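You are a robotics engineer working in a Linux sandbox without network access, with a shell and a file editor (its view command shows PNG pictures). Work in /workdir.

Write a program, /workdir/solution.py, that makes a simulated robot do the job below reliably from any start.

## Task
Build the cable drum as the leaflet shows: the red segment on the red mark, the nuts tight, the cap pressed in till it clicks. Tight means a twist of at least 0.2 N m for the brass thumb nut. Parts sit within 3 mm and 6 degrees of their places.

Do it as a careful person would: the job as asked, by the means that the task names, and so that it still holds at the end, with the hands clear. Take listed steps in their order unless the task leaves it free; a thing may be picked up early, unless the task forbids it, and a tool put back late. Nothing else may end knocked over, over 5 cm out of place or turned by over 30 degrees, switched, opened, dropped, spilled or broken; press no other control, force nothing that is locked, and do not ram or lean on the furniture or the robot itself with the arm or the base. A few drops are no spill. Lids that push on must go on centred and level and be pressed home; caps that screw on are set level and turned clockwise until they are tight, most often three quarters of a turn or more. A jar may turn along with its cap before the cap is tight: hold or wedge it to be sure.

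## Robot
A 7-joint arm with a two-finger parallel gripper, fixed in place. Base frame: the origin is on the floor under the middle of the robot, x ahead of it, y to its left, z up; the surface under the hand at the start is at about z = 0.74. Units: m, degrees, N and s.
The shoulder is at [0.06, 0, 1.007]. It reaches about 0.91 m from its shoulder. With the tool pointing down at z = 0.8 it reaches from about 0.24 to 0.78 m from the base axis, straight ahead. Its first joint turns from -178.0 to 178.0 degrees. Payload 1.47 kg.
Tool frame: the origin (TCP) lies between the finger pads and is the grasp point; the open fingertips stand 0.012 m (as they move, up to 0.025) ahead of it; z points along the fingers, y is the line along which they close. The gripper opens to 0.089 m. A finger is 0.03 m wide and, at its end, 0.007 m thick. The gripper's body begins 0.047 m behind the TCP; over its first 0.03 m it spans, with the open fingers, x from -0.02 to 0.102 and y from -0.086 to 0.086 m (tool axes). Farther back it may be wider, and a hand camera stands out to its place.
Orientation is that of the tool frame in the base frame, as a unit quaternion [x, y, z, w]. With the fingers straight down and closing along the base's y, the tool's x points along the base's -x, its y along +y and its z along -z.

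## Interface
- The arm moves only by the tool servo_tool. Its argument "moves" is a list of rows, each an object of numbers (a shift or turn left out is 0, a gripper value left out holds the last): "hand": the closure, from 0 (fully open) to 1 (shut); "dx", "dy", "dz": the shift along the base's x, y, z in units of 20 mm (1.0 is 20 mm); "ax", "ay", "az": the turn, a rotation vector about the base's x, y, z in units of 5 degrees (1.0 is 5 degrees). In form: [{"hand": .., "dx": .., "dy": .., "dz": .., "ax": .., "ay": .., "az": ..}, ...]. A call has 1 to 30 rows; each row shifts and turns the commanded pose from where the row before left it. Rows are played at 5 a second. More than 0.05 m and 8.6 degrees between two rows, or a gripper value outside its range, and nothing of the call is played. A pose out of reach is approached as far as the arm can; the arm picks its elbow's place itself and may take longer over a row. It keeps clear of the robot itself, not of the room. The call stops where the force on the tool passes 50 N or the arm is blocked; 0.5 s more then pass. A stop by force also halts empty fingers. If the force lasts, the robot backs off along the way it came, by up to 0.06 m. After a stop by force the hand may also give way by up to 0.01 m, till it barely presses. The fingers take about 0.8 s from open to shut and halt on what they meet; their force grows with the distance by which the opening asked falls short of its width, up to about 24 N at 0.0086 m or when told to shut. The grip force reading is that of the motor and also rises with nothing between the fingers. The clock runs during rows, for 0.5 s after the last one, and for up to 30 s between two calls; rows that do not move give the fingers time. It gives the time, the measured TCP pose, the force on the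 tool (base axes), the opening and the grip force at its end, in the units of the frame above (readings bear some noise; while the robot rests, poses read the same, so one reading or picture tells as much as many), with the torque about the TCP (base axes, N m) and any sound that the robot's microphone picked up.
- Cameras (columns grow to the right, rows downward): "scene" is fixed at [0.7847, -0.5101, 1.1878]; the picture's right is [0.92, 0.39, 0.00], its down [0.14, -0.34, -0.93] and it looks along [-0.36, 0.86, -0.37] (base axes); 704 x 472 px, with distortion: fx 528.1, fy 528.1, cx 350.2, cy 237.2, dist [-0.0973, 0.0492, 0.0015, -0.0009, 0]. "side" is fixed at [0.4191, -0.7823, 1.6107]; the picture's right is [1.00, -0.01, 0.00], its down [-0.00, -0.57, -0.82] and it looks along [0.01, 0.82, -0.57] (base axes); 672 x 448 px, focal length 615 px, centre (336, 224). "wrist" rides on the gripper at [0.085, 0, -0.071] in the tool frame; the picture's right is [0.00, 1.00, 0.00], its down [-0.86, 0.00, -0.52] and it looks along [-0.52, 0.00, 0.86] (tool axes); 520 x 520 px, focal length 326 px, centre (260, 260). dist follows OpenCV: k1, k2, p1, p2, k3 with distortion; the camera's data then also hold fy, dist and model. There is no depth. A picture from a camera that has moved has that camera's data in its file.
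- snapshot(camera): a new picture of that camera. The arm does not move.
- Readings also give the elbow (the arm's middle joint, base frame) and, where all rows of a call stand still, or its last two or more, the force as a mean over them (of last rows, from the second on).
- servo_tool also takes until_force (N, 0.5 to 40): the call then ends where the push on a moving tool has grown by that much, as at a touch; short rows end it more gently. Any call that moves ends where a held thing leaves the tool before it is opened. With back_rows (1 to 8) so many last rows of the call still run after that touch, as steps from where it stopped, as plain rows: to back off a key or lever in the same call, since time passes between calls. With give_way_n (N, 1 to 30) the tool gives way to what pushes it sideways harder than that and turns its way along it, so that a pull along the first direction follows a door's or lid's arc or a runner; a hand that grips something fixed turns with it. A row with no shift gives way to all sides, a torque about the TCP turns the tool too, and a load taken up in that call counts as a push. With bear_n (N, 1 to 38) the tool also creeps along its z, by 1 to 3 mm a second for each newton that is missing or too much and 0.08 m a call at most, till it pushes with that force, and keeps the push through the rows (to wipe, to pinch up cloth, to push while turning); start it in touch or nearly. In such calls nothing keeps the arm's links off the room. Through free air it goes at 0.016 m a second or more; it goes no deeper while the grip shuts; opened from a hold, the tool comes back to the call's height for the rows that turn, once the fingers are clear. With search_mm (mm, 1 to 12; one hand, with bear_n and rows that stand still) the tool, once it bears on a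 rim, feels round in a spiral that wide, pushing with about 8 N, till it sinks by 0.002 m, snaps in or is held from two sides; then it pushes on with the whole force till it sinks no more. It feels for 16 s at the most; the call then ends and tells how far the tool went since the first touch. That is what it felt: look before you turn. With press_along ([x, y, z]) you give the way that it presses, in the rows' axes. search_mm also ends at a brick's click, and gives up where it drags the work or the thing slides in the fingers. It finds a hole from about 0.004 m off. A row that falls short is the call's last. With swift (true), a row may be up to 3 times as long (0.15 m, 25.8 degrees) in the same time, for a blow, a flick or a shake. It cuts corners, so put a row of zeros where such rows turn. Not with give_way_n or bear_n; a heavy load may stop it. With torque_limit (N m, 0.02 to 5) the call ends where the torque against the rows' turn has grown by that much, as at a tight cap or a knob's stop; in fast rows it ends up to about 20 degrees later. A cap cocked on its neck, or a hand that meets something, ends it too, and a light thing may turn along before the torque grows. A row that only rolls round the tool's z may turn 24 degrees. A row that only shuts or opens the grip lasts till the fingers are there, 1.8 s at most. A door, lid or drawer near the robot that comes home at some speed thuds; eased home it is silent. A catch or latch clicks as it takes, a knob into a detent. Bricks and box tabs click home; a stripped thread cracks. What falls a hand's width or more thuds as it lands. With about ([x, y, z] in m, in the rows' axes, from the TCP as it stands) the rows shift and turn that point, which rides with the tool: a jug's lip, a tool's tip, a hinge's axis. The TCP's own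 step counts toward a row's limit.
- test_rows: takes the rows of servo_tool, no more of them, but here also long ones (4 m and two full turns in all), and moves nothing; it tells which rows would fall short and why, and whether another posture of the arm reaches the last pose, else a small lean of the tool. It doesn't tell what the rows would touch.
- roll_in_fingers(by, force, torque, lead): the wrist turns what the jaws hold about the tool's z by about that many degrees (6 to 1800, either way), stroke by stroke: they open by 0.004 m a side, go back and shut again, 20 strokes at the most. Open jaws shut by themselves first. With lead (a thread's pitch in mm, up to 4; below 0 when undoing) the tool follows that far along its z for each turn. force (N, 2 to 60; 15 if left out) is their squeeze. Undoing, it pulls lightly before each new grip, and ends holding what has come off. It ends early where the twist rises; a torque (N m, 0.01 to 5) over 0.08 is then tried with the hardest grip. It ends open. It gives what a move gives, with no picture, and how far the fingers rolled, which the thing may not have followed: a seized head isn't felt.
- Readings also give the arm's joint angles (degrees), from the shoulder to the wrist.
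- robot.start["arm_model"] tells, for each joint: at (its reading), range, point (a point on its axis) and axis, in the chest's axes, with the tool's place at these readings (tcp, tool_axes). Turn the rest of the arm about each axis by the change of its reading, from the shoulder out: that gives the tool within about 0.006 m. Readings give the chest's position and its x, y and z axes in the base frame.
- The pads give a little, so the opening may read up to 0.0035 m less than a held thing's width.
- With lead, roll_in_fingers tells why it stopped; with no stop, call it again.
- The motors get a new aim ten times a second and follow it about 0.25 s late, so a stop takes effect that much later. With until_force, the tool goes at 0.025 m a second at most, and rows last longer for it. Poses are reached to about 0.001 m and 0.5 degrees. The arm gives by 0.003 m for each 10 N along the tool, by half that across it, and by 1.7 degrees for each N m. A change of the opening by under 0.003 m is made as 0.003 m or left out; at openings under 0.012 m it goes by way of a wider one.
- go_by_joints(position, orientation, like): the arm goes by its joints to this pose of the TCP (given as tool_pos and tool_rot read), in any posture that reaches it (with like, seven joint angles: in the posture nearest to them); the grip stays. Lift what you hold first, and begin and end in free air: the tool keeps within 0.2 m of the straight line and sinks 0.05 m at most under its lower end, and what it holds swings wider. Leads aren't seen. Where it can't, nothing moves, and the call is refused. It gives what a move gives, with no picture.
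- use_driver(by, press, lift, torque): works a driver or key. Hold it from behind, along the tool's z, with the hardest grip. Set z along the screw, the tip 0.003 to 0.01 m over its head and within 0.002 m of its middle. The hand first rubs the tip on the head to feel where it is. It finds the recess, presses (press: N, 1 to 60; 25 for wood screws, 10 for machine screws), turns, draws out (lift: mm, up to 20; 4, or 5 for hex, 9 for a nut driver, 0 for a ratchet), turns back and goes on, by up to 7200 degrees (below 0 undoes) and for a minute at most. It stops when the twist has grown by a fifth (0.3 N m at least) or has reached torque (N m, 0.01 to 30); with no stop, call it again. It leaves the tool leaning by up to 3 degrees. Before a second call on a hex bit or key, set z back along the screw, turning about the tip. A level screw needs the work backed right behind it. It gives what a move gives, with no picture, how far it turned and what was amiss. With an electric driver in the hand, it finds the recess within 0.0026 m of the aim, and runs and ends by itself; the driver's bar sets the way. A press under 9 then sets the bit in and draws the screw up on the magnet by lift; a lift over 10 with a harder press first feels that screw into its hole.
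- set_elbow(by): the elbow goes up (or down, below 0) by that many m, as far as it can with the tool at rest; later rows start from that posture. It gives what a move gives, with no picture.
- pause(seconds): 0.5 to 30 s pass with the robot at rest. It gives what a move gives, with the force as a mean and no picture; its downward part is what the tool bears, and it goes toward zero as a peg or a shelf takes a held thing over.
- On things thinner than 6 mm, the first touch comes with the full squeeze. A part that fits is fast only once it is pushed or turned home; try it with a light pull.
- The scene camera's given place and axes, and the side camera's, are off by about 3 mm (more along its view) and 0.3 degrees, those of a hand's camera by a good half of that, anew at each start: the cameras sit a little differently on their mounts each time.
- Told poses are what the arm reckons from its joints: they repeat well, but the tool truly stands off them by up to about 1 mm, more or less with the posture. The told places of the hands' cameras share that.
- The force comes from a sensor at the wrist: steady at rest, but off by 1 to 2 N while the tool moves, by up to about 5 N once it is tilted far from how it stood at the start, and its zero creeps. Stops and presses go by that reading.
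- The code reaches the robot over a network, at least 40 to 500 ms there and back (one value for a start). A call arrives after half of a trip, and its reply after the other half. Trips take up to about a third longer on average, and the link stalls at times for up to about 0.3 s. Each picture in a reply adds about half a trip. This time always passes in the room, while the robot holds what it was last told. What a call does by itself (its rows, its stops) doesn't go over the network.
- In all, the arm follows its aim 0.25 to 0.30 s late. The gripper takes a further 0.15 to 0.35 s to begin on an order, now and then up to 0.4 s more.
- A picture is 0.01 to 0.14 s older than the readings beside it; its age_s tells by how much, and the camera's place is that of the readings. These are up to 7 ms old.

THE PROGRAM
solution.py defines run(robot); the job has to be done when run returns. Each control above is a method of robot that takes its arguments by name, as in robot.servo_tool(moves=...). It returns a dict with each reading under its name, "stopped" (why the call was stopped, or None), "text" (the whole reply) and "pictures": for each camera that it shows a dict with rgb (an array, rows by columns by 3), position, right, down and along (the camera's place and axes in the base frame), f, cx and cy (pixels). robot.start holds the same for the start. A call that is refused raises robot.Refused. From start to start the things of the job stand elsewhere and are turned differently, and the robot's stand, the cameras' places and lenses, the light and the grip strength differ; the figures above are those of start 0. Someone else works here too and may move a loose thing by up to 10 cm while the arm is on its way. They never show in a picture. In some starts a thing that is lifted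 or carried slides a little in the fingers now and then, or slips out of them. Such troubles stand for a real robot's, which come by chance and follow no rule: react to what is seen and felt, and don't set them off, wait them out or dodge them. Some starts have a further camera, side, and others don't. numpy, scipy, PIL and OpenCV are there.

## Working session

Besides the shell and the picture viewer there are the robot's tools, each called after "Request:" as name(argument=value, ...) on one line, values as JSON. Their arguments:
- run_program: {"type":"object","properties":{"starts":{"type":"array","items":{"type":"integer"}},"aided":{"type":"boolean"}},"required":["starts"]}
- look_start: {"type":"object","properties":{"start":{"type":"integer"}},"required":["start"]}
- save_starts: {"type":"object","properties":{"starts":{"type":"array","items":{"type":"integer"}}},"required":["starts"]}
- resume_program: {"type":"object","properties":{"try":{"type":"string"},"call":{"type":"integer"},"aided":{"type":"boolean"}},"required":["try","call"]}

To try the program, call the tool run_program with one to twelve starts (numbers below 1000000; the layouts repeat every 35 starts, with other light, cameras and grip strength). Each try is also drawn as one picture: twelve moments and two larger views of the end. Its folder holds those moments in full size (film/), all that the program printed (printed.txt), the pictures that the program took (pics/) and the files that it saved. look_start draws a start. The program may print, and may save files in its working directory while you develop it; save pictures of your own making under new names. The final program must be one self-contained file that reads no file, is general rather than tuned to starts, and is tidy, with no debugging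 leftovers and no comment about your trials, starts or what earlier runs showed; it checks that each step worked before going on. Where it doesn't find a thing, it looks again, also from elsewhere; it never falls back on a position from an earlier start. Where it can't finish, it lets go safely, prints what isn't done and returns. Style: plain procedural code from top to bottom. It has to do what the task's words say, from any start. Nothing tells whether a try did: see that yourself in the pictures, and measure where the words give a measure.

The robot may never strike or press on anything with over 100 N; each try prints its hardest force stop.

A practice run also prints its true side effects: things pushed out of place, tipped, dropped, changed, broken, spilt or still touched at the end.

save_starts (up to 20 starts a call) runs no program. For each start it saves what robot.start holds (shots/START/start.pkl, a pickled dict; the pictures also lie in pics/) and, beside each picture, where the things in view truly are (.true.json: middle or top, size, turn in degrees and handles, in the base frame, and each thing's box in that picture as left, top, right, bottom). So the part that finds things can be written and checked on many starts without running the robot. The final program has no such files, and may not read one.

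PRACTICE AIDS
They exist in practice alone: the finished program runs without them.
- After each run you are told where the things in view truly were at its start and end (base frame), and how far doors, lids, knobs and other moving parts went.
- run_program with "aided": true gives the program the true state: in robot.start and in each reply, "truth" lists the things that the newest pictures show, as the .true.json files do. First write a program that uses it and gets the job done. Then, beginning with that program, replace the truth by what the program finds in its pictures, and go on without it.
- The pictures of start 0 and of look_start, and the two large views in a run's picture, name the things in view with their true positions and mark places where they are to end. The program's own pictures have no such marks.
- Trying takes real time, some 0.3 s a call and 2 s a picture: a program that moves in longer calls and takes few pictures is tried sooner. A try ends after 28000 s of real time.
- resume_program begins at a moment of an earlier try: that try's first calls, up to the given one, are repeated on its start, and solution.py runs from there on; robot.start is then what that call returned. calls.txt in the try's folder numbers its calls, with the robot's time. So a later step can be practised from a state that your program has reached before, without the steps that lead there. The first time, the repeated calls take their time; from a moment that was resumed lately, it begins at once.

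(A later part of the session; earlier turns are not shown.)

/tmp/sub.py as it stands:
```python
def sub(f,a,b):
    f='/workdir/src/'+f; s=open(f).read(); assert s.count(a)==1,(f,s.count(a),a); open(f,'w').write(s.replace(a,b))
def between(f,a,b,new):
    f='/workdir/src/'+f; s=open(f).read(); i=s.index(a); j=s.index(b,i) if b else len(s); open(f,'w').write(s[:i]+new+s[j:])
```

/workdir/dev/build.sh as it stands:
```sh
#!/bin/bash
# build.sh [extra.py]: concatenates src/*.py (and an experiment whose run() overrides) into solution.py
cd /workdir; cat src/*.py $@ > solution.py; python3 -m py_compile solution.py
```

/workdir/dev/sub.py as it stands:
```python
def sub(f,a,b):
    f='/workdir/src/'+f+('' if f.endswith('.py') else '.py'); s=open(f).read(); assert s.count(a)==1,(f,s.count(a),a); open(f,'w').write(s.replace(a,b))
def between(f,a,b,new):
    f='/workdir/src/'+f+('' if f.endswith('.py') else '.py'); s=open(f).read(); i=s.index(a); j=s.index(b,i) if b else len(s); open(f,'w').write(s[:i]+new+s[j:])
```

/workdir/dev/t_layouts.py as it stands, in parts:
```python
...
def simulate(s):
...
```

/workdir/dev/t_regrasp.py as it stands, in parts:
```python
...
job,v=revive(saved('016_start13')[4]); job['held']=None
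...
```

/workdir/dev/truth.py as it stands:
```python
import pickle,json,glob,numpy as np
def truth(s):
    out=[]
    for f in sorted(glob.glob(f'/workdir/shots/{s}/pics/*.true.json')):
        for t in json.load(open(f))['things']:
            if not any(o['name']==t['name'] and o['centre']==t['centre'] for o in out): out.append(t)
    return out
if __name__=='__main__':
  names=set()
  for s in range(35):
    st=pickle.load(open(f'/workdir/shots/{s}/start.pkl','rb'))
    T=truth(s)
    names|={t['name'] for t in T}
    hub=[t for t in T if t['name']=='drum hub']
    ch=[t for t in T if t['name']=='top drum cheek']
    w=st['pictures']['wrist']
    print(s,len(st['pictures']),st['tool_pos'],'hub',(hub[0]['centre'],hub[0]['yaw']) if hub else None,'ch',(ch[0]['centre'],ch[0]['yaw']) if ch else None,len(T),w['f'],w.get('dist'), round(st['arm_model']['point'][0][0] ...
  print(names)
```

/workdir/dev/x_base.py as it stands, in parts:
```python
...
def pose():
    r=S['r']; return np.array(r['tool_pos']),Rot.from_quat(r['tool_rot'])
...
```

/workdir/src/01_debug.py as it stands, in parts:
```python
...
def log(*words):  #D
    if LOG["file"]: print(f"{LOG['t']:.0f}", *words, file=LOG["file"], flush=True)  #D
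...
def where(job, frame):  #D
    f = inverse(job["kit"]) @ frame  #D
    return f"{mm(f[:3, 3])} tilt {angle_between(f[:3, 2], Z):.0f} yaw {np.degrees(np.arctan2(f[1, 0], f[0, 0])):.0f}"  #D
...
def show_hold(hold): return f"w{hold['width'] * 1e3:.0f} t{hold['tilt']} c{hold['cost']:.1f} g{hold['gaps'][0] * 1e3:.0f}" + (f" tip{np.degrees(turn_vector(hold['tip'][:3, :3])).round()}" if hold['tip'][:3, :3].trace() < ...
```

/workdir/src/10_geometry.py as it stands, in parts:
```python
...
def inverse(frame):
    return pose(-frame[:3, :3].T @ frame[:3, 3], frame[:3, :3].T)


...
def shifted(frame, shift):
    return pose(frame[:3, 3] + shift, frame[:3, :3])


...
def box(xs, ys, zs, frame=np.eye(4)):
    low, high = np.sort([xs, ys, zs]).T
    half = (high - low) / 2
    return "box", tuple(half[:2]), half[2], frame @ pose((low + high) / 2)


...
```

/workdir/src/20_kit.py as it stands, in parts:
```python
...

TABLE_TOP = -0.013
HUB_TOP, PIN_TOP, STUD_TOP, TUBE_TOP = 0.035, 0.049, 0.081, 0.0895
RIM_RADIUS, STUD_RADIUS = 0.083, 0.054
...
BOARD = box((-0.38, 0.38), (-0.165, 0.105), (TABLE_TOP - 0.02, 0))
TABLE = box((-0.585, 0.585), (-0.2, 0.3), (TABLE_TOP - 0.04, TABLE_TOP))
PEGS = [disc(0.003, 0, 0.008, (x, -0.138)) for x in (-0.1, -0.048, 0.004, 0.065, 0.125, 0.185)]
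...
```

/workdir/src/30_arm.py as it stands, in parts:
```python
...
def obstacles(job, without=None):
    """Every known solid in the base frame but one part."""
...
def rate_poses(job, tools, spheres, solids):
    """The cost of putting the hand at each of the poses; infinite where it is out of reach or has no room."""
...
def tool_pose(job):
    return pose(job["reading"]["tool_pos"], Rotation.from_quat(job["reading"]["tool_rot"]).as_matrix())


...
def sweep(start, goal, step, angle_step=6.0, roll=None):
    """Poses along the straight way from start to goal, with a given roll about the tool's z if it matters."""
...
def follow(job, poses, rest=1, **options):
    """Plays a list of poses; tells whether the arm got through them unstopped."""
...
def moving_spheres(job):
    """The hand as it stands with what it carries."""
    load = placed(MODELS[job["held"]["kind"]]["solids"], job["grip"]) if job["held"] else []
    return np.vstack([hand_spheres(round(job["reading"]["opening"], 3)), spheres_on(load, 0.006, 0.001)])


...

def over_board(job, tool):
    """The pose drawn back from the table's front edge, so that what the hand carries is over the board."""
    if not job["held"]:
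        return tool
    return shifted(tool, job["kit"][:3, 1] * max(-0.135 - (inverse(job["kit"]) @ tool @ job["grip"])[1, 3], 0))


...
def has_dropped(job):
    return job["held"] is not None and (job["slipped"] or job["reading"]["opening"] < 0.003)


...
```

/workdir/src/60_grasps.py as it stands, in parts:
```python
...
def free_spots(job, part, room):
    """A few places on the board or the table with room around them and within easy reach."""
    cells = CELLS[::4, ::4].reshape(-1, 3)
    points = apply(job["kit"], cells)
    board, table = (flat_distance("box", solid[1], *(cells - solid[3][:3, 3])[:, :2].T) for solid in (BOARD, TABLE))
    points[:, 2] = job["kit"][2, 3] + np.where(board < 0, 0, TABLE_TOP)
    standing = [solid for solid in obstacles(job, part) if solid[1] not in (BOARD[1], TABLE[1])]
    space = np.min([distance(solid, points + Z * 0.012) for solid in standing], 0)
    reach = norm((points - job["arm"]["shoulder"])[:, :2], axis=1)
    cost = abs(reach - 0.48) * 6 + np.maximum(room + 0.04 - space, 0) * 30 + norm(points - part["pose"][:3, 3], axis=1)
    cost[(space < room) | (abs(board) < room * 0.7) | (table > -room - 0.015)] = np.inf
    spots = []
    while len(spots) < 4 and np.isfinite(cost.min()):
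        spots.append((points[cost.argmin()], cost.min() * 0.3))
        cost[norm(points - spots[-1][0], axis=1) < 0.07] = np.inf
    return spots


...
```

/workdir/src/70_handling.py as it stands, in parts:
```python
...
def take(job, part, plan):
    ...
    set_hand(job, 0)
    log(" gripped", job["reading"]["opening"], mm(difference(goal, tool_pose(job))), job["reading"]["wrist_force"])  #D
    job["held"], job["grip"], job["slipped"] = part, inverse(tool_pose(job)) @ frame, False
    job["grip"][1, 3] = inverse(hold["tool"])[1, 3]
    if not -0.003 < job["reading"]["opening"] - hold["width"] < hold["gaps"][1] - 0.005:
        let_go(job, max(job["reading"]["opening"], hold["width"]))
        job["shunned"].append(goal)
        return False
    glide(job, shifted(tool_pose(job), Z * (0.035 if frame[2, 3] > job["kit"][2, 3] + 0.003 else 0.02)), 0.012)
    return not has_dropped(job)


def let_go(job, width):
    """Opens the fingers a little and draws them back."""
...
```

Request:
run_program(starts=[136144], aided=true)

```text
start 136144: the program ran to its end; ended at 1270 s after 540 calls; force stops 0; side effects: none; picture: runs/026_start136144/film.png
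truly, at the start (base frame, m): red rim segment middle [0.39, 0.468, 0.765], turned -43.0 degrees; white rim segment middle [0.3, 0.558, 0.765], turned -48.0 degrees; white rim segment middle [0.447, 0.524, 0.765], turned -47.0 degrees; white rim segment middle [0.427, 0.64, 0.758], turned -45.0 degrees; white rim segment middle [0.334, 0.411, 0.765], turned -44.0 degrees; white rim segment middle [0.243, 0.502, 0.765], turned -46.0 degrees; top drum cheek middle [0.723, 0.171, 0.771], turned -45.0 degrees; spacer sleeve middle [0.296, 0.381, 0.766], turned 55.0 degrees; spacer sleeve middle [0.25, 0.551, 0.766], turned 133.0 degrees; spacer sleeve middle [0.361, 0.269, 0.748], turned 135.0 degrees; anchor pin middle [0.682, 0.017, 0.776], turned -45.0 degrees; brass thumb nut middle [0.441, 0.237, 0.761], turned -64.0 degrees; brass thumb nut middle [0.534, 0.143, 0.761], turned 167.0 degrees; brass thumb nut middle [0.572, 0.102, 0.761], turned 52.0 degrees; shaft cap middle [0.658, 0.05, 0.763], turned 133.0 degrees; drum hub middle [0.542, 0.351, 0.798], turned -45.0 degrees
truly, at the end (base frame, m): red rim segment middle [0.488, 0.296, 0.799], turned -45.0 degrees; white rim segment middle [0.563, 0.275, 0.799], turned 15.0 degrees; white rim segment middle [0.598, 0.407, 0.799], turned 135.0 degrees; white rim segment middle [0.467, 0.371, 0.799], turned -105.0 degrees; white rim segment middle [0.619, 0.331, 0.799], turned 75.0 degrees; white rim segment middle [0.522, 0.427, 0.799], turned -165.0 degrees; top drum cheek middle [0.543, 0.351, 0.822], turned -45.0 degrees; spacer sleeve middle [0.581, 0.313, 0.8], turned -123.0 degrees; spacer sleeve middle [0.491, 0.337, 0.8], turned 133.0 degrees; spacer sleeve middle [0.557, 0.403, 0.8], turned -114.0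 degrees; anchor pin middle [0.485, 0.293, 0.811], turned -15.0 degrees; brass thumb nut middle [0.557, 0.403, 0.824], turned -98.0 degrees; brass thumb nut middle [0.581, 0.313, 0.824], turned 173.0 degrees; brass thumb nut middle [0.491, 0.337, 0.824], turned 75.0 degrees; shaft cap middle [0.543, 0.351, 0.844], turned 130.0 degrees; drum hub middle [0.543, 0.351, 0.798], turned -45.0 degrees
The white rim segment slipped out of the fingers and is searched for.
The nut is tight at 0.27 N m.
The brass thumb nut slipped out of the fingers and is searched for.
The nut is tight at 0.26 N m.
The nut is tight at 0.27 N m.
The drum is built.
```

```bash
cd /workdir && awk '$2>470 && $2<575' runs/025_start136144/calls.txt | awk '{printf "%s:%s%s ", $1,$2,($4=="snapshot"?"S":"")}'; cat > solution.py <<'EOF'
import numpy as np
def run(robot):
    s = robot.start
    R = np.array([[1, -1, 0], [1, 1, 0], [0, 0, 2 ** .5]]) / 2 ** .5
    kit = lambda p: (R @ (np.array(p) - [0.5425, 0.3515, 0.753]) * 1e3).round()
    print({k: s.get(k) for k in ("t", "tool_rot", "opening", "stopped", "heard")}, s.get("tool_pos") and kit(s["tool_pos"]))
    for k in range(4):
        r = robot.snapshot(camera="scene")
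        t = r["truth"]; t = t["things"] if isinstance(t, dict) else t
        print([(kit(x["centre"]).tolist(), x["tilt"]) for x in t if "sleeve" in x["name"]])
EOF
```

```text
198:472.5 199:478.0 200:478.4S 201:481.2 202:482.7 203:484.3 204:485.9 205:491.0 206:491.3S 207:492.6 208:496.6 209:498.4 210:500.5 211:500.8S 212:503.1 213:507.4 214:507.7S 215:514.2 216:515.9 217:516.2S 218:521.1 219:525.6 220:525.9S 221:529.0 222:530.5 223:531.9 224:533.4 225:535.2 226:537.1 227:539.2 228:545.5 229:548.9 230:549.2S 231:555.5 232:555.9S 233:563.4 234:569.7 235:571.2 236:571.5S 237:574.7 
```

Request:
resume_program(try="025_start136144", call=225, aided=true)

```text
start 136144: the program ran to its end; ended at 537 s after 4 calls; force stops 0; side effects: drum sleeve2 on the floor; picture: runs/027_start136144/film.png
truly, at the start (base frame, m): red rim segment middle [0.39, 0.468, 0.765], turned -43.0 degrees; white rim segment middle [0.3, 0.558, 0.765], turned -48.0 degrees; white rim segment middle [0.447, 0.524, 0.765], turned -47.0 degrees; white rim segment middle [0.427, 0.64, 0.758], turned -45.0 degrees; white rim segment middle [0.334, 0.411, 0.765], turned -44.0 degrees; white rim segment middle [0.243, 0.502, 0.765], turned -46.0 degrees; top drum cheek middle [0.723, 0.171, 0.771], turned -45.0 degrees; spacer sleeve middle [0.296, 0.381, 0.766], turned 55.0 degrees; spacer sleeve middle [0.25, 0.551, 0.766], turned 133.0 degrees; spacer sleeve middle [0.361, 0.269, 0.748], turned 135.0 degrees; anchor pin middle [0.682, 0.017, 0.776], turned -45.0 degrees; brass thumb nut middle [0.441, 0.237, 0.761], turned -64.0 degrees; brass thumb nut middle [0.534, 0.143, 0.761], turned 167.0 degrees; brass thumb nut middle [0.572, 0.102, 0.761], turned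 52.0 degrees; shaft cap middle [0.658, 0.05, 0.763], turned 133.0 degrees; drum hub middle [0.542, 0.351, 0.798], turned -45.0 degrees
truly, at the end (base frame, m): red rim segment middle [0.487, 0.296, 0.799], turned -45.0 degrees; white rim segment middle [0.597, 0.407, 0.799], turned 135.0 degrees; white rim segment middle [0.522, 0.427, 0.799], turned -165.0 degrees; white rim segment middle [0.467, 0.372, 0.799], turned -105.0 degrees; white rim segment middle [0.563, 0.276, 0.799], turned 15.0 degrees; white rim segment middle [0.619, 0.331, 0.799], turned 75.0 degrees; top drum cheek middle [0.723, 0.171, 0.771], turned -45.0 degrees; spacer sleeve middle [0.296, 0.381, 0.766], turned 55.0 degrees; spacer sleeve middle [0.25, 0.551, 0.766], turned 133.0 degrees; spacer sleeve middle [-0.187, 0.166, 0.016], turned -145.0 degrees; anchor pin middle [0.682, 0.017, 0.776], turned -45.0 degrees; brass thumb nut middle [0.441, 0.237, 0.761], turned -64.0 degrees; brass thumb nut middle [0.534, 0.143, 0.761], turned 167.0 degrees; brass thumb nut middle [0.572, 0.102, 0.761], turned 52.0 degrees; shaft cap middle [0.658, 0.05, 0.763], turned 133.0 degrees; drum parts board middle [0.521, 0.33, 0.76], turned -45.0 degrees
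{'t': 535.2, 'tool_rot': [-0.35, 0.912, 0.185, 0.11], 'opening': 0.0, 'stopped': 'stopped in row 6: the held thing left the tool; the commanded pose is now the measured one', 'heard': None} [ -65. -157.  112.]
[([-195.0, -153.0, 13.0], 0), ([-348.0, -66.0, 13.0], 0), ([-115.0, -269.0, -321.0], 120)]
[([-195.0, -153.0, 13.0], 0), ([-348.0, -66.0, 13.0], 0), ([-347.0, -457.0, -638.0], 71)]
[([-195.0, -153.0, 13.0], 0), ([-348.0, -66.0, 13.0], 0), ([-530.0, -614.0, -715.0], 106)]
[([-195.0, -153.0, 13.0], 0), ([-348.0, -66.0, 13.0], 0), ([-408.0, -689.0, -725.0], 150)]
```

```bash
cd /workdir && python3 - <<'EOF'
exec(open('dev/sub.py').read())
sub('30_arm', '''def over_board(job, tool):
    """The pose drawn back from the table's front edge, so that what the hand carries is over the board."""
    if not job["held"]:
        return tool
    return shifted(tool, job["kit"][:3, 1] * max(-0.135 - (inverse(job["kit"]) @ tool @ job["grip"])[1, 3], 0))
''', '''def edge_distance(job, tool):
    """How far behind the table's front edge the held part is with the hand at a pose."""
    return (inverse(job["kit"]) @ tool @ job["grip"])[1, 3] - TABLE_FRONT


def over_board(job, tool, margin=0.065):
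    """The pose drawn back, so that what the hand carries is at least a margin behind the table's front edge."""
    return shifted(tool, job["kit"][:3, 1] * max(margin - edge_distance(job, tool), 0)) if job["held"] else tool


def leave_edge(job):
    """Brings a part that was picked up near the table's front edge in over the board, as far as there is room."""
    start, spheres, solids = tool_pose(job), moving_spheres(job), obstacles(job)
    margins = [margin for margin in (0.12, 0.1, 0.08, 0.06) if margin > edge_distance(job, start) + 0.03]
    for margin, rise in itertools.product(margins, (0, 0.012, 0.024)):
        above = shifted(start, Z * rise)
        inward = sweep(above, over_board(job, shifted(above, Z * 0.012), margin), 0.01)
        if np.isfinite(rate_poses(job, inward, spheres + [0, 0, 0, 0.004], solids)).all():
            follow(job, sweep(start, above, 0.012) + inward)
            return
''')
sub('20_kit', 'TABLE_TOP = -0.013\n', 'TABLE_TOP, TABLE_FRONT = -0.013, -0.2\n')
sub('20_kit', 'TABLE = box((-0.585, 0.585), (-0.2, 0.3),', 'TABLE = box((-0.585, 0.585), (TABLE_FRONT, 0.3),')
sub('70_handling', ''' + 0.003 else 0.02)), 0.012)
    return not has_dropped(job)''', ''' + 0.003 else 0.02)), 0.012)
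    if not has_dropped(job):
        leave_edge(job)
    log(" lifted", where(job, frame), "to", where(job, tool_pose(job) @ job["grip"]))  #D
    return not has_dropped(job)''')
sub('60_grasps', '''    cost[(space < room) |''', '''    cost += np.maximum(TABLE_FRONT + 0.13 - cells[:, 1], 0) * 15
    cost[(space < room) |''')
sub('60_grasps', '''with room around them and within easy reach."""''', '''with room around them, within easy reach and away from the edge."""')
EOF
cat dev/t_regrasp.py dev/t_layouts.py; ls -la runs/02[346]*/views.pkl | head -30; nproc
```

```text
# Monte Carlo of the planner: t_regrasp.py kind state [n]
exec(open('/workdir/dev/lib.py').read())
kind,states=sys.argv[1],sys.argv[2].split(','); N=int(sys.argv[3]) if len(sys.argv)>3 else 12
job,v=revive(saved('016_start13')[4]); job['held']=None
from truth import truth
KITS=[]
for s in range(35):
    ch=[t for t in truth(s) if t['name']=='top drum cheek'][0]; KITS.append(pose(np.r_[ch['centre'][:2],.7533]-B45@[.255,0,0],B45))
rng=np.random.default_rng(1)
def rest(kind,uv,R):
    p=apply(job['kit'],(*uv,0)); hull=MODELS[kind]['edges'][:,:3]@R.T
    p[2]=(ground_height(job,p+hull)-hull[:,2]).max(); return pose(p,R)
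for state in states:
  place,tilt=state.split(':'); tilt=float(tilt); res=[]; t0=time.time()
  for trial in range(N):
    s=rng.integers(35); job['kit']=KITS[s]; job['leaflet']=job['kit']@LEAFLET_PLACE@pose((rng.uniform(-.05,.06),.008,0))
    idx=[i for i,(k,_) in enumerate(SEATS) if k==kind]; i=rng.choice(idx)
    job['parts']=[dict(kind=k,pose=job['kit']@f,built=True) for k,f in SEATS[:i]]
    if i<9: job['parts'].append(dict(kind='cheek',pose=job['kit']@CHEEK_REST,built=False))
    for _ in range(999):
        yaw=rng.uniform(0,360)
        if place=='strip': uv=(rng.uniform(-.38,.22),rng.uniform(-.197,-.173))
        elif place=='front': uv=(rng.uniform(-.2,.37),rng.uniform(-.16,-.105))
        elif place=='left': uv=(rng.uniform(-.44,-.15),rng.uniform(-.16,.1))
        elif place=='back': uv=(rng.uniform(-.42,-.2),rng.uniform(.115,.15))
        elif place=='right': uv=(rng.uniform(.36,.47),rng.uniform(-.18,-.04))
        R=about(Z,yaw)@about(X,tilt); f=rest(kind,uv,R); low=apply(f,MODELS[kind]['edges'][:,:3])
        flat=abs(low[:,2].min()-ground_height(job,f[:3,3]))<.0005
        if flat and min(distance(o,low).min() for o in obstacles(job))>-.0003 and not overlaps(job,kind,f): break
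    part=dict(kind=kind,pose=f,built=False); job['parts'].append(part); seq=[]; first=f"s{s} seat{i} {mm(np.array(uv))} yaw{yaw+45:.0f}"
    for step in range(4):
        plan=plan_move(job,part,seat_goals(kind,job['kit']@SEATS[i][1]),fitting_holds(kind))
        if plan: seq.append(f"seat({plan['cost']:.1f},{plan['hold']['tilt']})"); break
        for r in RESTS[kind]:
            plan=plan_move(job,part,resting_goals(job,part,*r),HOLDS[kind])
            if plan: break
        if not plan: seq.append('STUCK '+first); break
        T=plan['target']; a=T[:3,2]; t=angle_between(a,Z); seq.append(f"{t:.0f}({plan['cost']:.1f},{plan['hold']['tilt']})")
        R=swing(a,Z if r[0]==0 else unit(a*[1,1,0]))@T[:3,:3] if not(kind=='nut' and 50<t<60) else T[:3,:3]
        part['pose']=rest(kind,apply(inverse(job['kit']),T[:3,3])[:2],R)
    else: seq.append('LOOP '+first)
    res.append(seq)
  ok=[len(r) for r in res if r[-1].startswith('seat')]
  print(kind,state,'ok',len(ok),'/',N,'steps',np.bincount(ok,minlength=2)[1:],f'{(time.time()-t0)/N:.1f}s','e.g.',' '.join(res[0]),'|',' '.join(res[1]))
  for r in [r for r in res if not r[-1].startswith('seat')][:4]: print('    ',' '.join(r))
# plans every layout offline from approximate true poses: t_layouts.py starts...
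exec(open('/workdir/dev/lib.py').read())
from truth import truth
job,v=revive(saved('016_start13')[4]); job['held']=None
def mid(kind): P=MODELS[kind]['edges'][:,:3]; return (P.min(0)+P.max(0))/2
def true_pose(kind,t,rng):
    best=None
    for d in range(0,360,5) if t['tilt']>2 else [0]:
        R=about(polar(1,d),t['tilt']); x=np.linalg.solve(np.c_[R[:,0],R[:,1],-polar(1,t['yaw']),][[0,1,2]][:, :3]+1e-9*np.eye(3),Z*0) if 0 else None
        n=R[:,2]; h=polar(1,t['yaw']+(178 if kind in SEGMENTS else 0))
        if abs(n[2])>.05: x=unit(h-Z*(h@n)/n[2])
        elif abs(h@n)<.05: x=unit(h-n*(h@n))
        else: continue
        R=np.c_[x,np.cross(n,x),n]; f=pose(np.array(t['centre'])-R@mid(kind)-Z*.0005,R); P=apply(f,MODELS[kind]['edges'][:,:3])
        D=[distance(s,P).min() for s in placed([BOARD,TABLE,PIN_BLOCK],job['kit'])]; c=-min(min(D),0)+min(abs(x) for x in D)*.3+rng.uniform(0,.0007)
        if best is None or c<best[0]: best=(c,f)
    return best[1]
def rest(kind,p,R):
    p=p.copy(); hull=MODELS[kind]['edges'][:,:3]@R.T
    p[2]=(ground_height(job,p+hull)-hull[:,2]).max(); return pose(p,R)
def setup(s):
    T=truth(s); rng=np.random.default_rng(s); st=pickle.load(open(f'/workdir/shots/{s}/start.pkl','rb'))
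    ch=[t for t in T if t['name']=='top drum cheek'][0]; job['kit']=pose(np.r_[ch['centre'][:2],.7528]-B45@[.255,0,0],B45)
    job['reading']=st; job['arm']=arm_sizes(st); job['mount']=np.eye(4)
    job['leaflet']=find_leaflet(job,[make_view(job,p) for p in st['pictures'].values()])
    job['parts']=[dict(kind=KIND[t['name']],pose=true_pose(KIND[t['name']],t,rng),built=False,tries=0) for t in T if t['name'] in KIND and t is not ch]
    job['parts'].append(dict(kind='cheek',pose=job['kit']@CHEEK_REST@pose(rotation=about(Z,ch['yaw']+45)),built=False,tries=0))
def simulate(s):
    setup(s); out=[]
    for kind,seat in SEATS:
        seat=job['kit']@seat; seq=[]
        for attempt in range(8):
            loose=[p for p in job['parts'] if p['kind']==kind and not p['built']]
            if not loose: break
            part=min(loose,key=lambda p:p['tries']); part['tries']+=1
            plan=plan_move(job,part,seat_goals(kind,seat),fitting_holds(kind))
            if plan: part['pose'],part['built']=seat,True; seq.append(f"{plan['cost']:.0f}"); break
            plan,_=plan_aside(job,part)
            if not plan: seq.append('STUCK'+where(job,part['pose'])); continue
            T=plan['target']; a=T[:3,2]; t=angle_between(a,Z); seq.append(f"a{t:.0f}({plan['cost']:.0f} {show_hold(plan['hold'])})"); part['tries']-=.7
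            part['pose']=rest(kind,T[:3,3],swing(a,Z if t<45 or t>135 and kind in SEGMENTS else unit(a*[1,1,0]))@T[:3,:3])
        else: part['pose'],part['built']=seat,True; seq=sorted(set(seq))+['FAIL']
        if len(seq)>1: out.append(kind+':'+','.join(seq))
    print(s,' '.join(out),flush=True)
if __name__=='__main__':
    for s in map(int,sys.argv[1:]): simulate(s)
-rw-r--r-- 1 agent agent 37212968 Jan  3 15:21 runs/023_start79/views.pkl
-rw-r--r-- 1 agent agent 37118262 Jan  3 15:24 runs/023_start81/views.pkl
-rw-r--r-- 1 agent agent 36579455 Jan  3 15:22 runs/023_start90/views.pkl
-rw-r--r-- 1 agent agent 31314837 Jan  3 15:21 runs/023_start92/views.pkl
-rw-r--r-- 1 agent agent 38867549 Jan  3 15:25 runs/023_start93/views.pkl
-rw-r--r-- 1 agent agent 39923242 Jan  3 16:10 runs/024_start103/views.pkl
-rw-r--r-- 1 agent agent 34454037 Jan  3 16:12 runs/024_start70/views.pkl
-rw-r--r-- 1 agent agent 40462176 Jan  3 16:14 runs/024_start73/views.pkl
-rw-r--r-- 1 agent agent 35471121 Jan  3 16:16 runs/024_start76/views.pkl
-rw-r--r-- 1 agent agent 35417823 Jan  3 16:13 runs/024_start78/views.pkl
-rw-r--r-- 1 agent agent 35361450 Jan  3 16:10 runs/024_start83/views.pkl
-rw-r--r-- 1 agent agent 35690538 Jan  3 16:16 runs/024_start87/views.pkl
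-rw-r--r-- 1 agent agent 40213190 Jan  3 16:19 runs/024_start98/views.pkl
-rw-r--r-- 1 agent agent 41736137 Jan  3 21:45 runs/026_start136144/views.pkl
2  File "<stdin>", line 38
    sub('60_grasps', '''with room around them and within easy reach."""''', '''with room around them, within easy reach and away from the edge."""')
                                                                            ^
SyntaxError: unterminated triple-quoted string literal (detected at line 38)
```

```bash
cd /workdir && sed -i "s/016_start13/024_start83/" dev/t_regrasp.py dev/t_layouts.py && python3 - <<'EOF'
exec(open('dev/sub.py').read())
sub('30_arm', '''def over_board(job, tool):
    """The pose drawn back from the table's front edge, so that what the hand carries is over the board."""
    if not job["held"]:
        return tool
    return shifted(tool, job["kit"][:3, 1] * max(-0.135 - (inverse(job["kit"]) @ tool @ job["grip"])[1, 3], 0))
''', '''def edge_distance(job, tool):
    """How far behind the table's front edge the held part is with the hand at a pose."""
    return (inverse(job["kit"]) @ tool @ job["grip"])[1, 3] - TABLE_FRONT


def over_board(job, tool, margin=0.065):
    """The pose drawn back, so that what the hand carries is at least a margin behind the table's front edge."""
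    return shifted(tool, job["kit"][:3, 1] * max(margin - edge_distance(job, tool), 0)) if job["held"] else tool


def leave_edge(job):
    """Brings a part that was picked up near the table's front edge in over the board, as far as there is room."""
    start, spheres, solids = tool_pose(job), moving_spheres(job), obstacles(job)
    margins = [margin for margin in (0.12, 0.1, 0.08, 0.06) if margin > edge_distance(job, start) + 0.03]
    for margin, rise in itertools.product(margins, (0, 0.012, 0.024)):
        above = shifted(start, Z * rise)
        inward = sweep(above, over_board(job, shifted(above, Z * 0.012), margin), 0.01)
        if np.isfinite(rate_poses(job, inward, spheres + [0, 0, 0, 0.004], solids)).all():
            follow(job, sweep(start, above, 0.012) + inward)
            return
''')
sub('20_kit', 'TABLE_TOP = -0.013\n', 'TABLE_TOP, TABLE_FRONT = -0.013, -0.2\n')
sub('20_kit', 'TABLE = box((-0.585, 0.585), (-0.2, 0.3),', 'TABLE = box((-0.585, 0.585), (TABLE_FRONT, 0.3),')
sub('70_handling', ''' + 0.003 else 0.02)), 0.012)
    return not has_dropped(job)''', ''' + 0.003 else 0.02)), 0.012)
    if not has_dropped(job):
        leave_edge(job)
    log(" lifted", where(job, frame), "to", where(job, tool_pose(job) @ job["grip"]))  #D
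    return not has_dropped(job)''')
EOF
export OMP_NUM_THREADS=1 OPENBLAS_NUM_THREADS=1
(timeout 550 python3 dev/t_layouts.py $(seq 0 17) > /tmp/lay_old_a.txt 2>&1 &  timeout 550 python3 dev/t_layouts.py $(seq 18 34) > /tmp/lay_old_b.txt 2>&1; wait); cat /tmp/lay_old_[ab].txt | cut -c1-220
```

```text
0 
1 nut:a24(5 w25 t-80 c0.2 g16),0
2 nut:a24(5 w25 t60 c0.4 g16),0
3 sleeve:a90(6 w16 t-90 c0.0 g16),6
4 white:a0(3 w24 t38 c1.8 g16),0
5 nut:a0(1 w25 t-10 c0.6 g16),0 pin:a90(3 w6 t-90 c2.0 g16),8
6 
7 white:a0(4 w24 t38 c2.2 g16),0 nut:a90(1 w25 t90 c0.1 g16),a0(0 w25 t10 c0.1 g16),a24(2 w25 t50 c0.4 g16),0
8 white:a40(5 w24 t0 c1.3 g16),0
9 
10 
11 nut:a90(1 w25 t-90 c0.4 g16),0 nut:a24(5 w25 t-70 c0.2 g16),0
12 
13 
14 sleeve:a15(9 w16 t-80 c0.7 g16),1 nut:a24(5 w25 t60 c0.5 g16),a24(8 w25 t-90 c0.2 g16),3
15 white:a0(2 w24 t25 c1.3 g16),0
16 white:a0(12 w24 t-15 c10.4 g19 tip[32.  0.  0.]),1 nut:a90(1 w25 t90 c0.1 g16),0 nut:a24(2 w25 t50 c0.4 g16),0
17 white:a0(15 w24 t38 c12.7 g48 tip[  0.   0. -18.]),1 nut:a102(5 w25 t130 c0.9 g16),0 nut:a24(4 w25 t80 c0.2 g16),1
18 white:a40(13 w24 t0 c8.2 g16 tip[-18.   0.   0.]),0 nut:a24(2 w25 t-70 c0.3 g16),0
19 white:a40(5 w24 t0 c1.3 g16),0 nut:a12(4 w25 t-50 c0.4 g16),0
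20 white:a0(4 w24 t25 c2.6 g16),0 nut:a12(2 w25 t-60 c0.3 g16),0
21 nut:a90(2 w25 t70 c0.3 g16),0 nut:a24(2 w25 t-70 c0.2 g16),1
22 
23 nut:a24(4 w25 t-90 c0.2 g16),0 nut:a24(2 w25 t-70 c0.3 g16),0
24 
25 white:a0(3 w24 t25 c1.8 g16),5
26 nut:a90(2 w25 t90 c0.3 g16),a0(2 w25 t-40 c0.6 g16),a24(3 w25 t-70 c0.2 g16),0
27 pin:a120(4 w18 t-160 c0.9 g16),8
28 sleeve:a90(6 w24 t0 c2.0 g16),6
29 white:a0(8 w24 t0 c7.1 g16 tip[18.  0.  0.]),0
30 white:a40(8 w24 t-15 c1.9 g16),0
31 sleeve:a90(6 w24 t0 c1.9 g16),2
32 sleeve:a90(2 w16 t70 c0.3 g16),6
33 white:a0(2 w24 t25 c1.3 g16),0
34 nut:a24(8 w25 t-70 c0.3 g16),a12(4 w25 t-50 c0.4 g16),0
```

```bash
cd /workdir && python3 - <<'EOF'
exec(open('dev/sub.py').read())
sub('60_grasps', '''    cost[(space < room) |''', '''    cost += np.maximum(TABLE_FRONT + 0.13 - cells[:, 1], 0) * 15
    cost[(space < room) |''')
sub('60_grasps', 'with room around them and within easy reach.', 'with room around them, within easy reach and away from the edge.')
s=open('dev/t_layouts.py').read()
s=s.replace("{show_hold(plan['hold'])})","t{plan['hold']['tilt']} v{(inverse(job['kit'])@T)[1,3]*1e3:.0f})")
open('dev/t_layouts.py','w').write(s)
EOF
export OMP_NUM_THREADS=1 OPENBLAS_NUM_THREADS=1
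(timeout 550 python3 dev/t_layouts.py 1 2 3 4 5 7 8 11 14 15 16 17 18 > /tmp/lay_a.txt 2>&1 &  timeout 550 python3 dev/t_layouts.py 19 20 21 23 25 26 27 28 29 30 31 32 33 34 > /tmp/lay_b.txt 2>&1; wait); cat /tmp/lay_[ab].txt | cut -c1-220; grep -h "aside plan" runs/02[34]*/log.txt | grep -o "'\[[-0-9. ]*\] tilt" | awk '{print $2}' | sort -n | uniq -c | tr '\n' ';'
```

```text
1 nut:a90(0 t-90 v-71),0 nut:a24(2 t-70 v-71),1
2 nut:a24(4 t60 v1),0
3 sleeve:a90(6 t-90 v-35),6
4 white:a0(3 t38 v49),0
5 nut:a0(1 t-10 v-71),0 pin:a90(3 t-90 v-71),5
7 white:a0(4 t38 v49),0 nut:a90(2 t90 v-71),a0(0 t10 v-71),a24(3 t-70 v-71),0
8 white:a40(5 t0 v13),0
11 nut:a90(1 t-90 v-23),0 nut:a24(5 t-70 v-47),0
14 sleeve:a90(6 t0 v-71),6 nut:a24(5 t60 v-71),a90(5 t-90 v-71),3 nut:a24(4 t-70 v-71),0
15 white:a0(2 t25 v-71),0
16 white:a0(12 t-15 v-11),1 nut:a90(1 t90 v-71),0 nut:a24(3 t-70 v-71),0
17 white:a0(15 t38 v37),1 nut:a102(5 t130 v-71),0 nut:a24(4 t80 v1),1
18 white:a40(13 t0 v25),0 nut:a24(2 t-70 v-71),0
19 white:a40(5 t0 v13),0 nut:a12(4 t-50 v-71),0
20 white:a0(5 t25 v-11),0 nut:a12(2 t-60 v-71),0
21 nut:a90(2 t70 v-71),0 nut:a24(3 t-70 v-71),1
23 nut:a90(1 t-90 v-71),0 nut:a24(2 t-70 v-71),a24(4 t-70 v-71),0
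25 white:a0(3 t25 v-71),5
26 nut:a90(2 t90 v-11),a0(2 t-40 v-11),a24(3 t50 v-71),0
27 pin:a120(4 t-160 v-71),8
28 sleeve:a90(6 t0 v-71),6
29 white:a0(8 t0 v-71),0
30 white:a40(8 t-15 v-11),0
31 sleeve:a90(6 t0 v-23),2
32 sleeve:a90(2 t70 v-71),6
33 white:a0(2 t25 v13),0
34 nut:a12(8 t-50 v-71),a12(4 t-50 v-71),0
      8 -131.0;      8 -119.0;      2 -83.0;      2 -71.0;      1 -59.0;      3 -47.0;      1 -35.0;      1 -23.0;      3 -11.0;
```

```bash
cd /workdir && cat > dev/t_edge.py <<'EOF'
__name__='x'
exec(open('/workdir/dev/t_layouts.py').read())
_pm=plan_move; OUT=[]
def follow(job,poses,*a,**k): job['end']=poses[-1]
def check(part,plan):
    frame=plan['source']@plan['hold']['tip']; tool=frame@plan['hold']['tool']
    job['held'],job['grip']=part,inverse(plan['hold']['tool'])
    tool=shifted(tool,Z*(0.035 if frame[2,3]>job['kit'][2,3]+.003 else .02)); old=job['reading']
    job['reading']=dict(old,tool_pos=tool[:3,3],tool_rot=Rotation.from_matrix(tool[:3,:3]).as_quat(),opening=plan['hold']['width']); job['end']=tool
    t=time.process_time(); leave_edge(job); a,b=edge_distance(job,tool),edge_distance(job,job['end'])
    if a<.045 or b<.06: OUT.append(f"{part['kind'][0]}{(inverse(job['kit'])@frame)[0,3]*1e3:.0f}:{a*1e3:.0f}>{b*1e3:.0f}+{(job['end']-tool)[2,3]*1e3:.0f}")
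    job['held'],job['reading']=None,old
def plan_move(job,part,goals,holds):
    p=_pm(job,part,goals,holds)
    if p: check(part,p)
    return p
import io,contextlib
for s in map(int,sys.argv[1:]):
    OUT.clear()
    with contextlib.redirect_stdout(io.StringIO()): simulate(s)
    print(s,' '.join(dict.fromkeys(OUT)),flush=True)
EOF
export OMP_NUM_THREADS=1 OPENBLAS_NUM_THREADS=1
(timeout 560 python3 dev/t_edge.py 1 2 3 8 11 13 14 15 16 17 18 > /tmp/a.txt 2>&1 &  timeout 560 python3 dev/t_edge.py 19 21 23 26 27 28 29 30 32 33 34 > /tmp/b.txt 2>&1; wait); cat /tmp/[ab].txt | cut -c1-220
```

```text
1 s49:40>120+36 s-149:19>120+12 n-67:11>100+24 n-67:11>80+12
2 s-396:38>120+12 s-170:37>120+12 n53:37>120+36 n208:10>120+12
3 s-234:8>120+12 s-2:13>80+12
8 s-7:20>80+12 n121:37>120+12 n210:44>120+12
11 n-131:26>120+12 n67:43>120+36
13 s-342:20>120+12 s-173:12>120+12
14 s-70:10>100+12 s-70:10>100+24 n-153:21>120+12 n-8:19>80+12 n152:44>120+12
15 s-90:20>120+24 s-223:10>100+12
16 s-275:42>120+12 n56:18>80+12 n122:39>120+12
17 s-70:14>100+12 n126:3>60+24
18 s-80:9>100+12 n57:26>100+24 n-165:40>120+12
19 w-350:4>120+12 s-105:27>120+24 n67:23>80+12
21 s20:42>120+36 n151:21>80+12
23 s-205:39>120+12 s-108:41>120+12 n46:22>80+12 n179:27>120+24
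26 n82:22>100+12 n211:23>120+12
27 s-21:17>80+12 s-241:12>120+12 n15:50>50+0 p283:44>120+12
28 s-53:3>80+12 s-120:13>120+24 s109:26>120+24
29 s-70:13>100+12 n197:44>120+12
30 w-276:1>60+24 w-275:6>120+36 s-171:44>120+12
32 s-99:18>120+24 s-147:10>120+24 s-8:43>120+36
33 s-80:39>120+12 n-126:24>120+12
34 s71:26>100+24 s15:10>80+12 n-193:40>120+12 n-90:23>120+24 n182:24>120+24
```

```bash
cd /workdir && python3 - <<'EOF'
exec(open('dev/sub.py').read())
sub('30_arm', '''    for margin, rise in itertools.product(margins, (0, 0.012, 0.024)):
''', '''    for margin, rise in sorted(itertools.product(margins, (0, 0.012, 0.024)), key=lambda way: 2 * way[1] - way[0]):
''')
EOF
dev/build.sh
```

```text
(no output)
```

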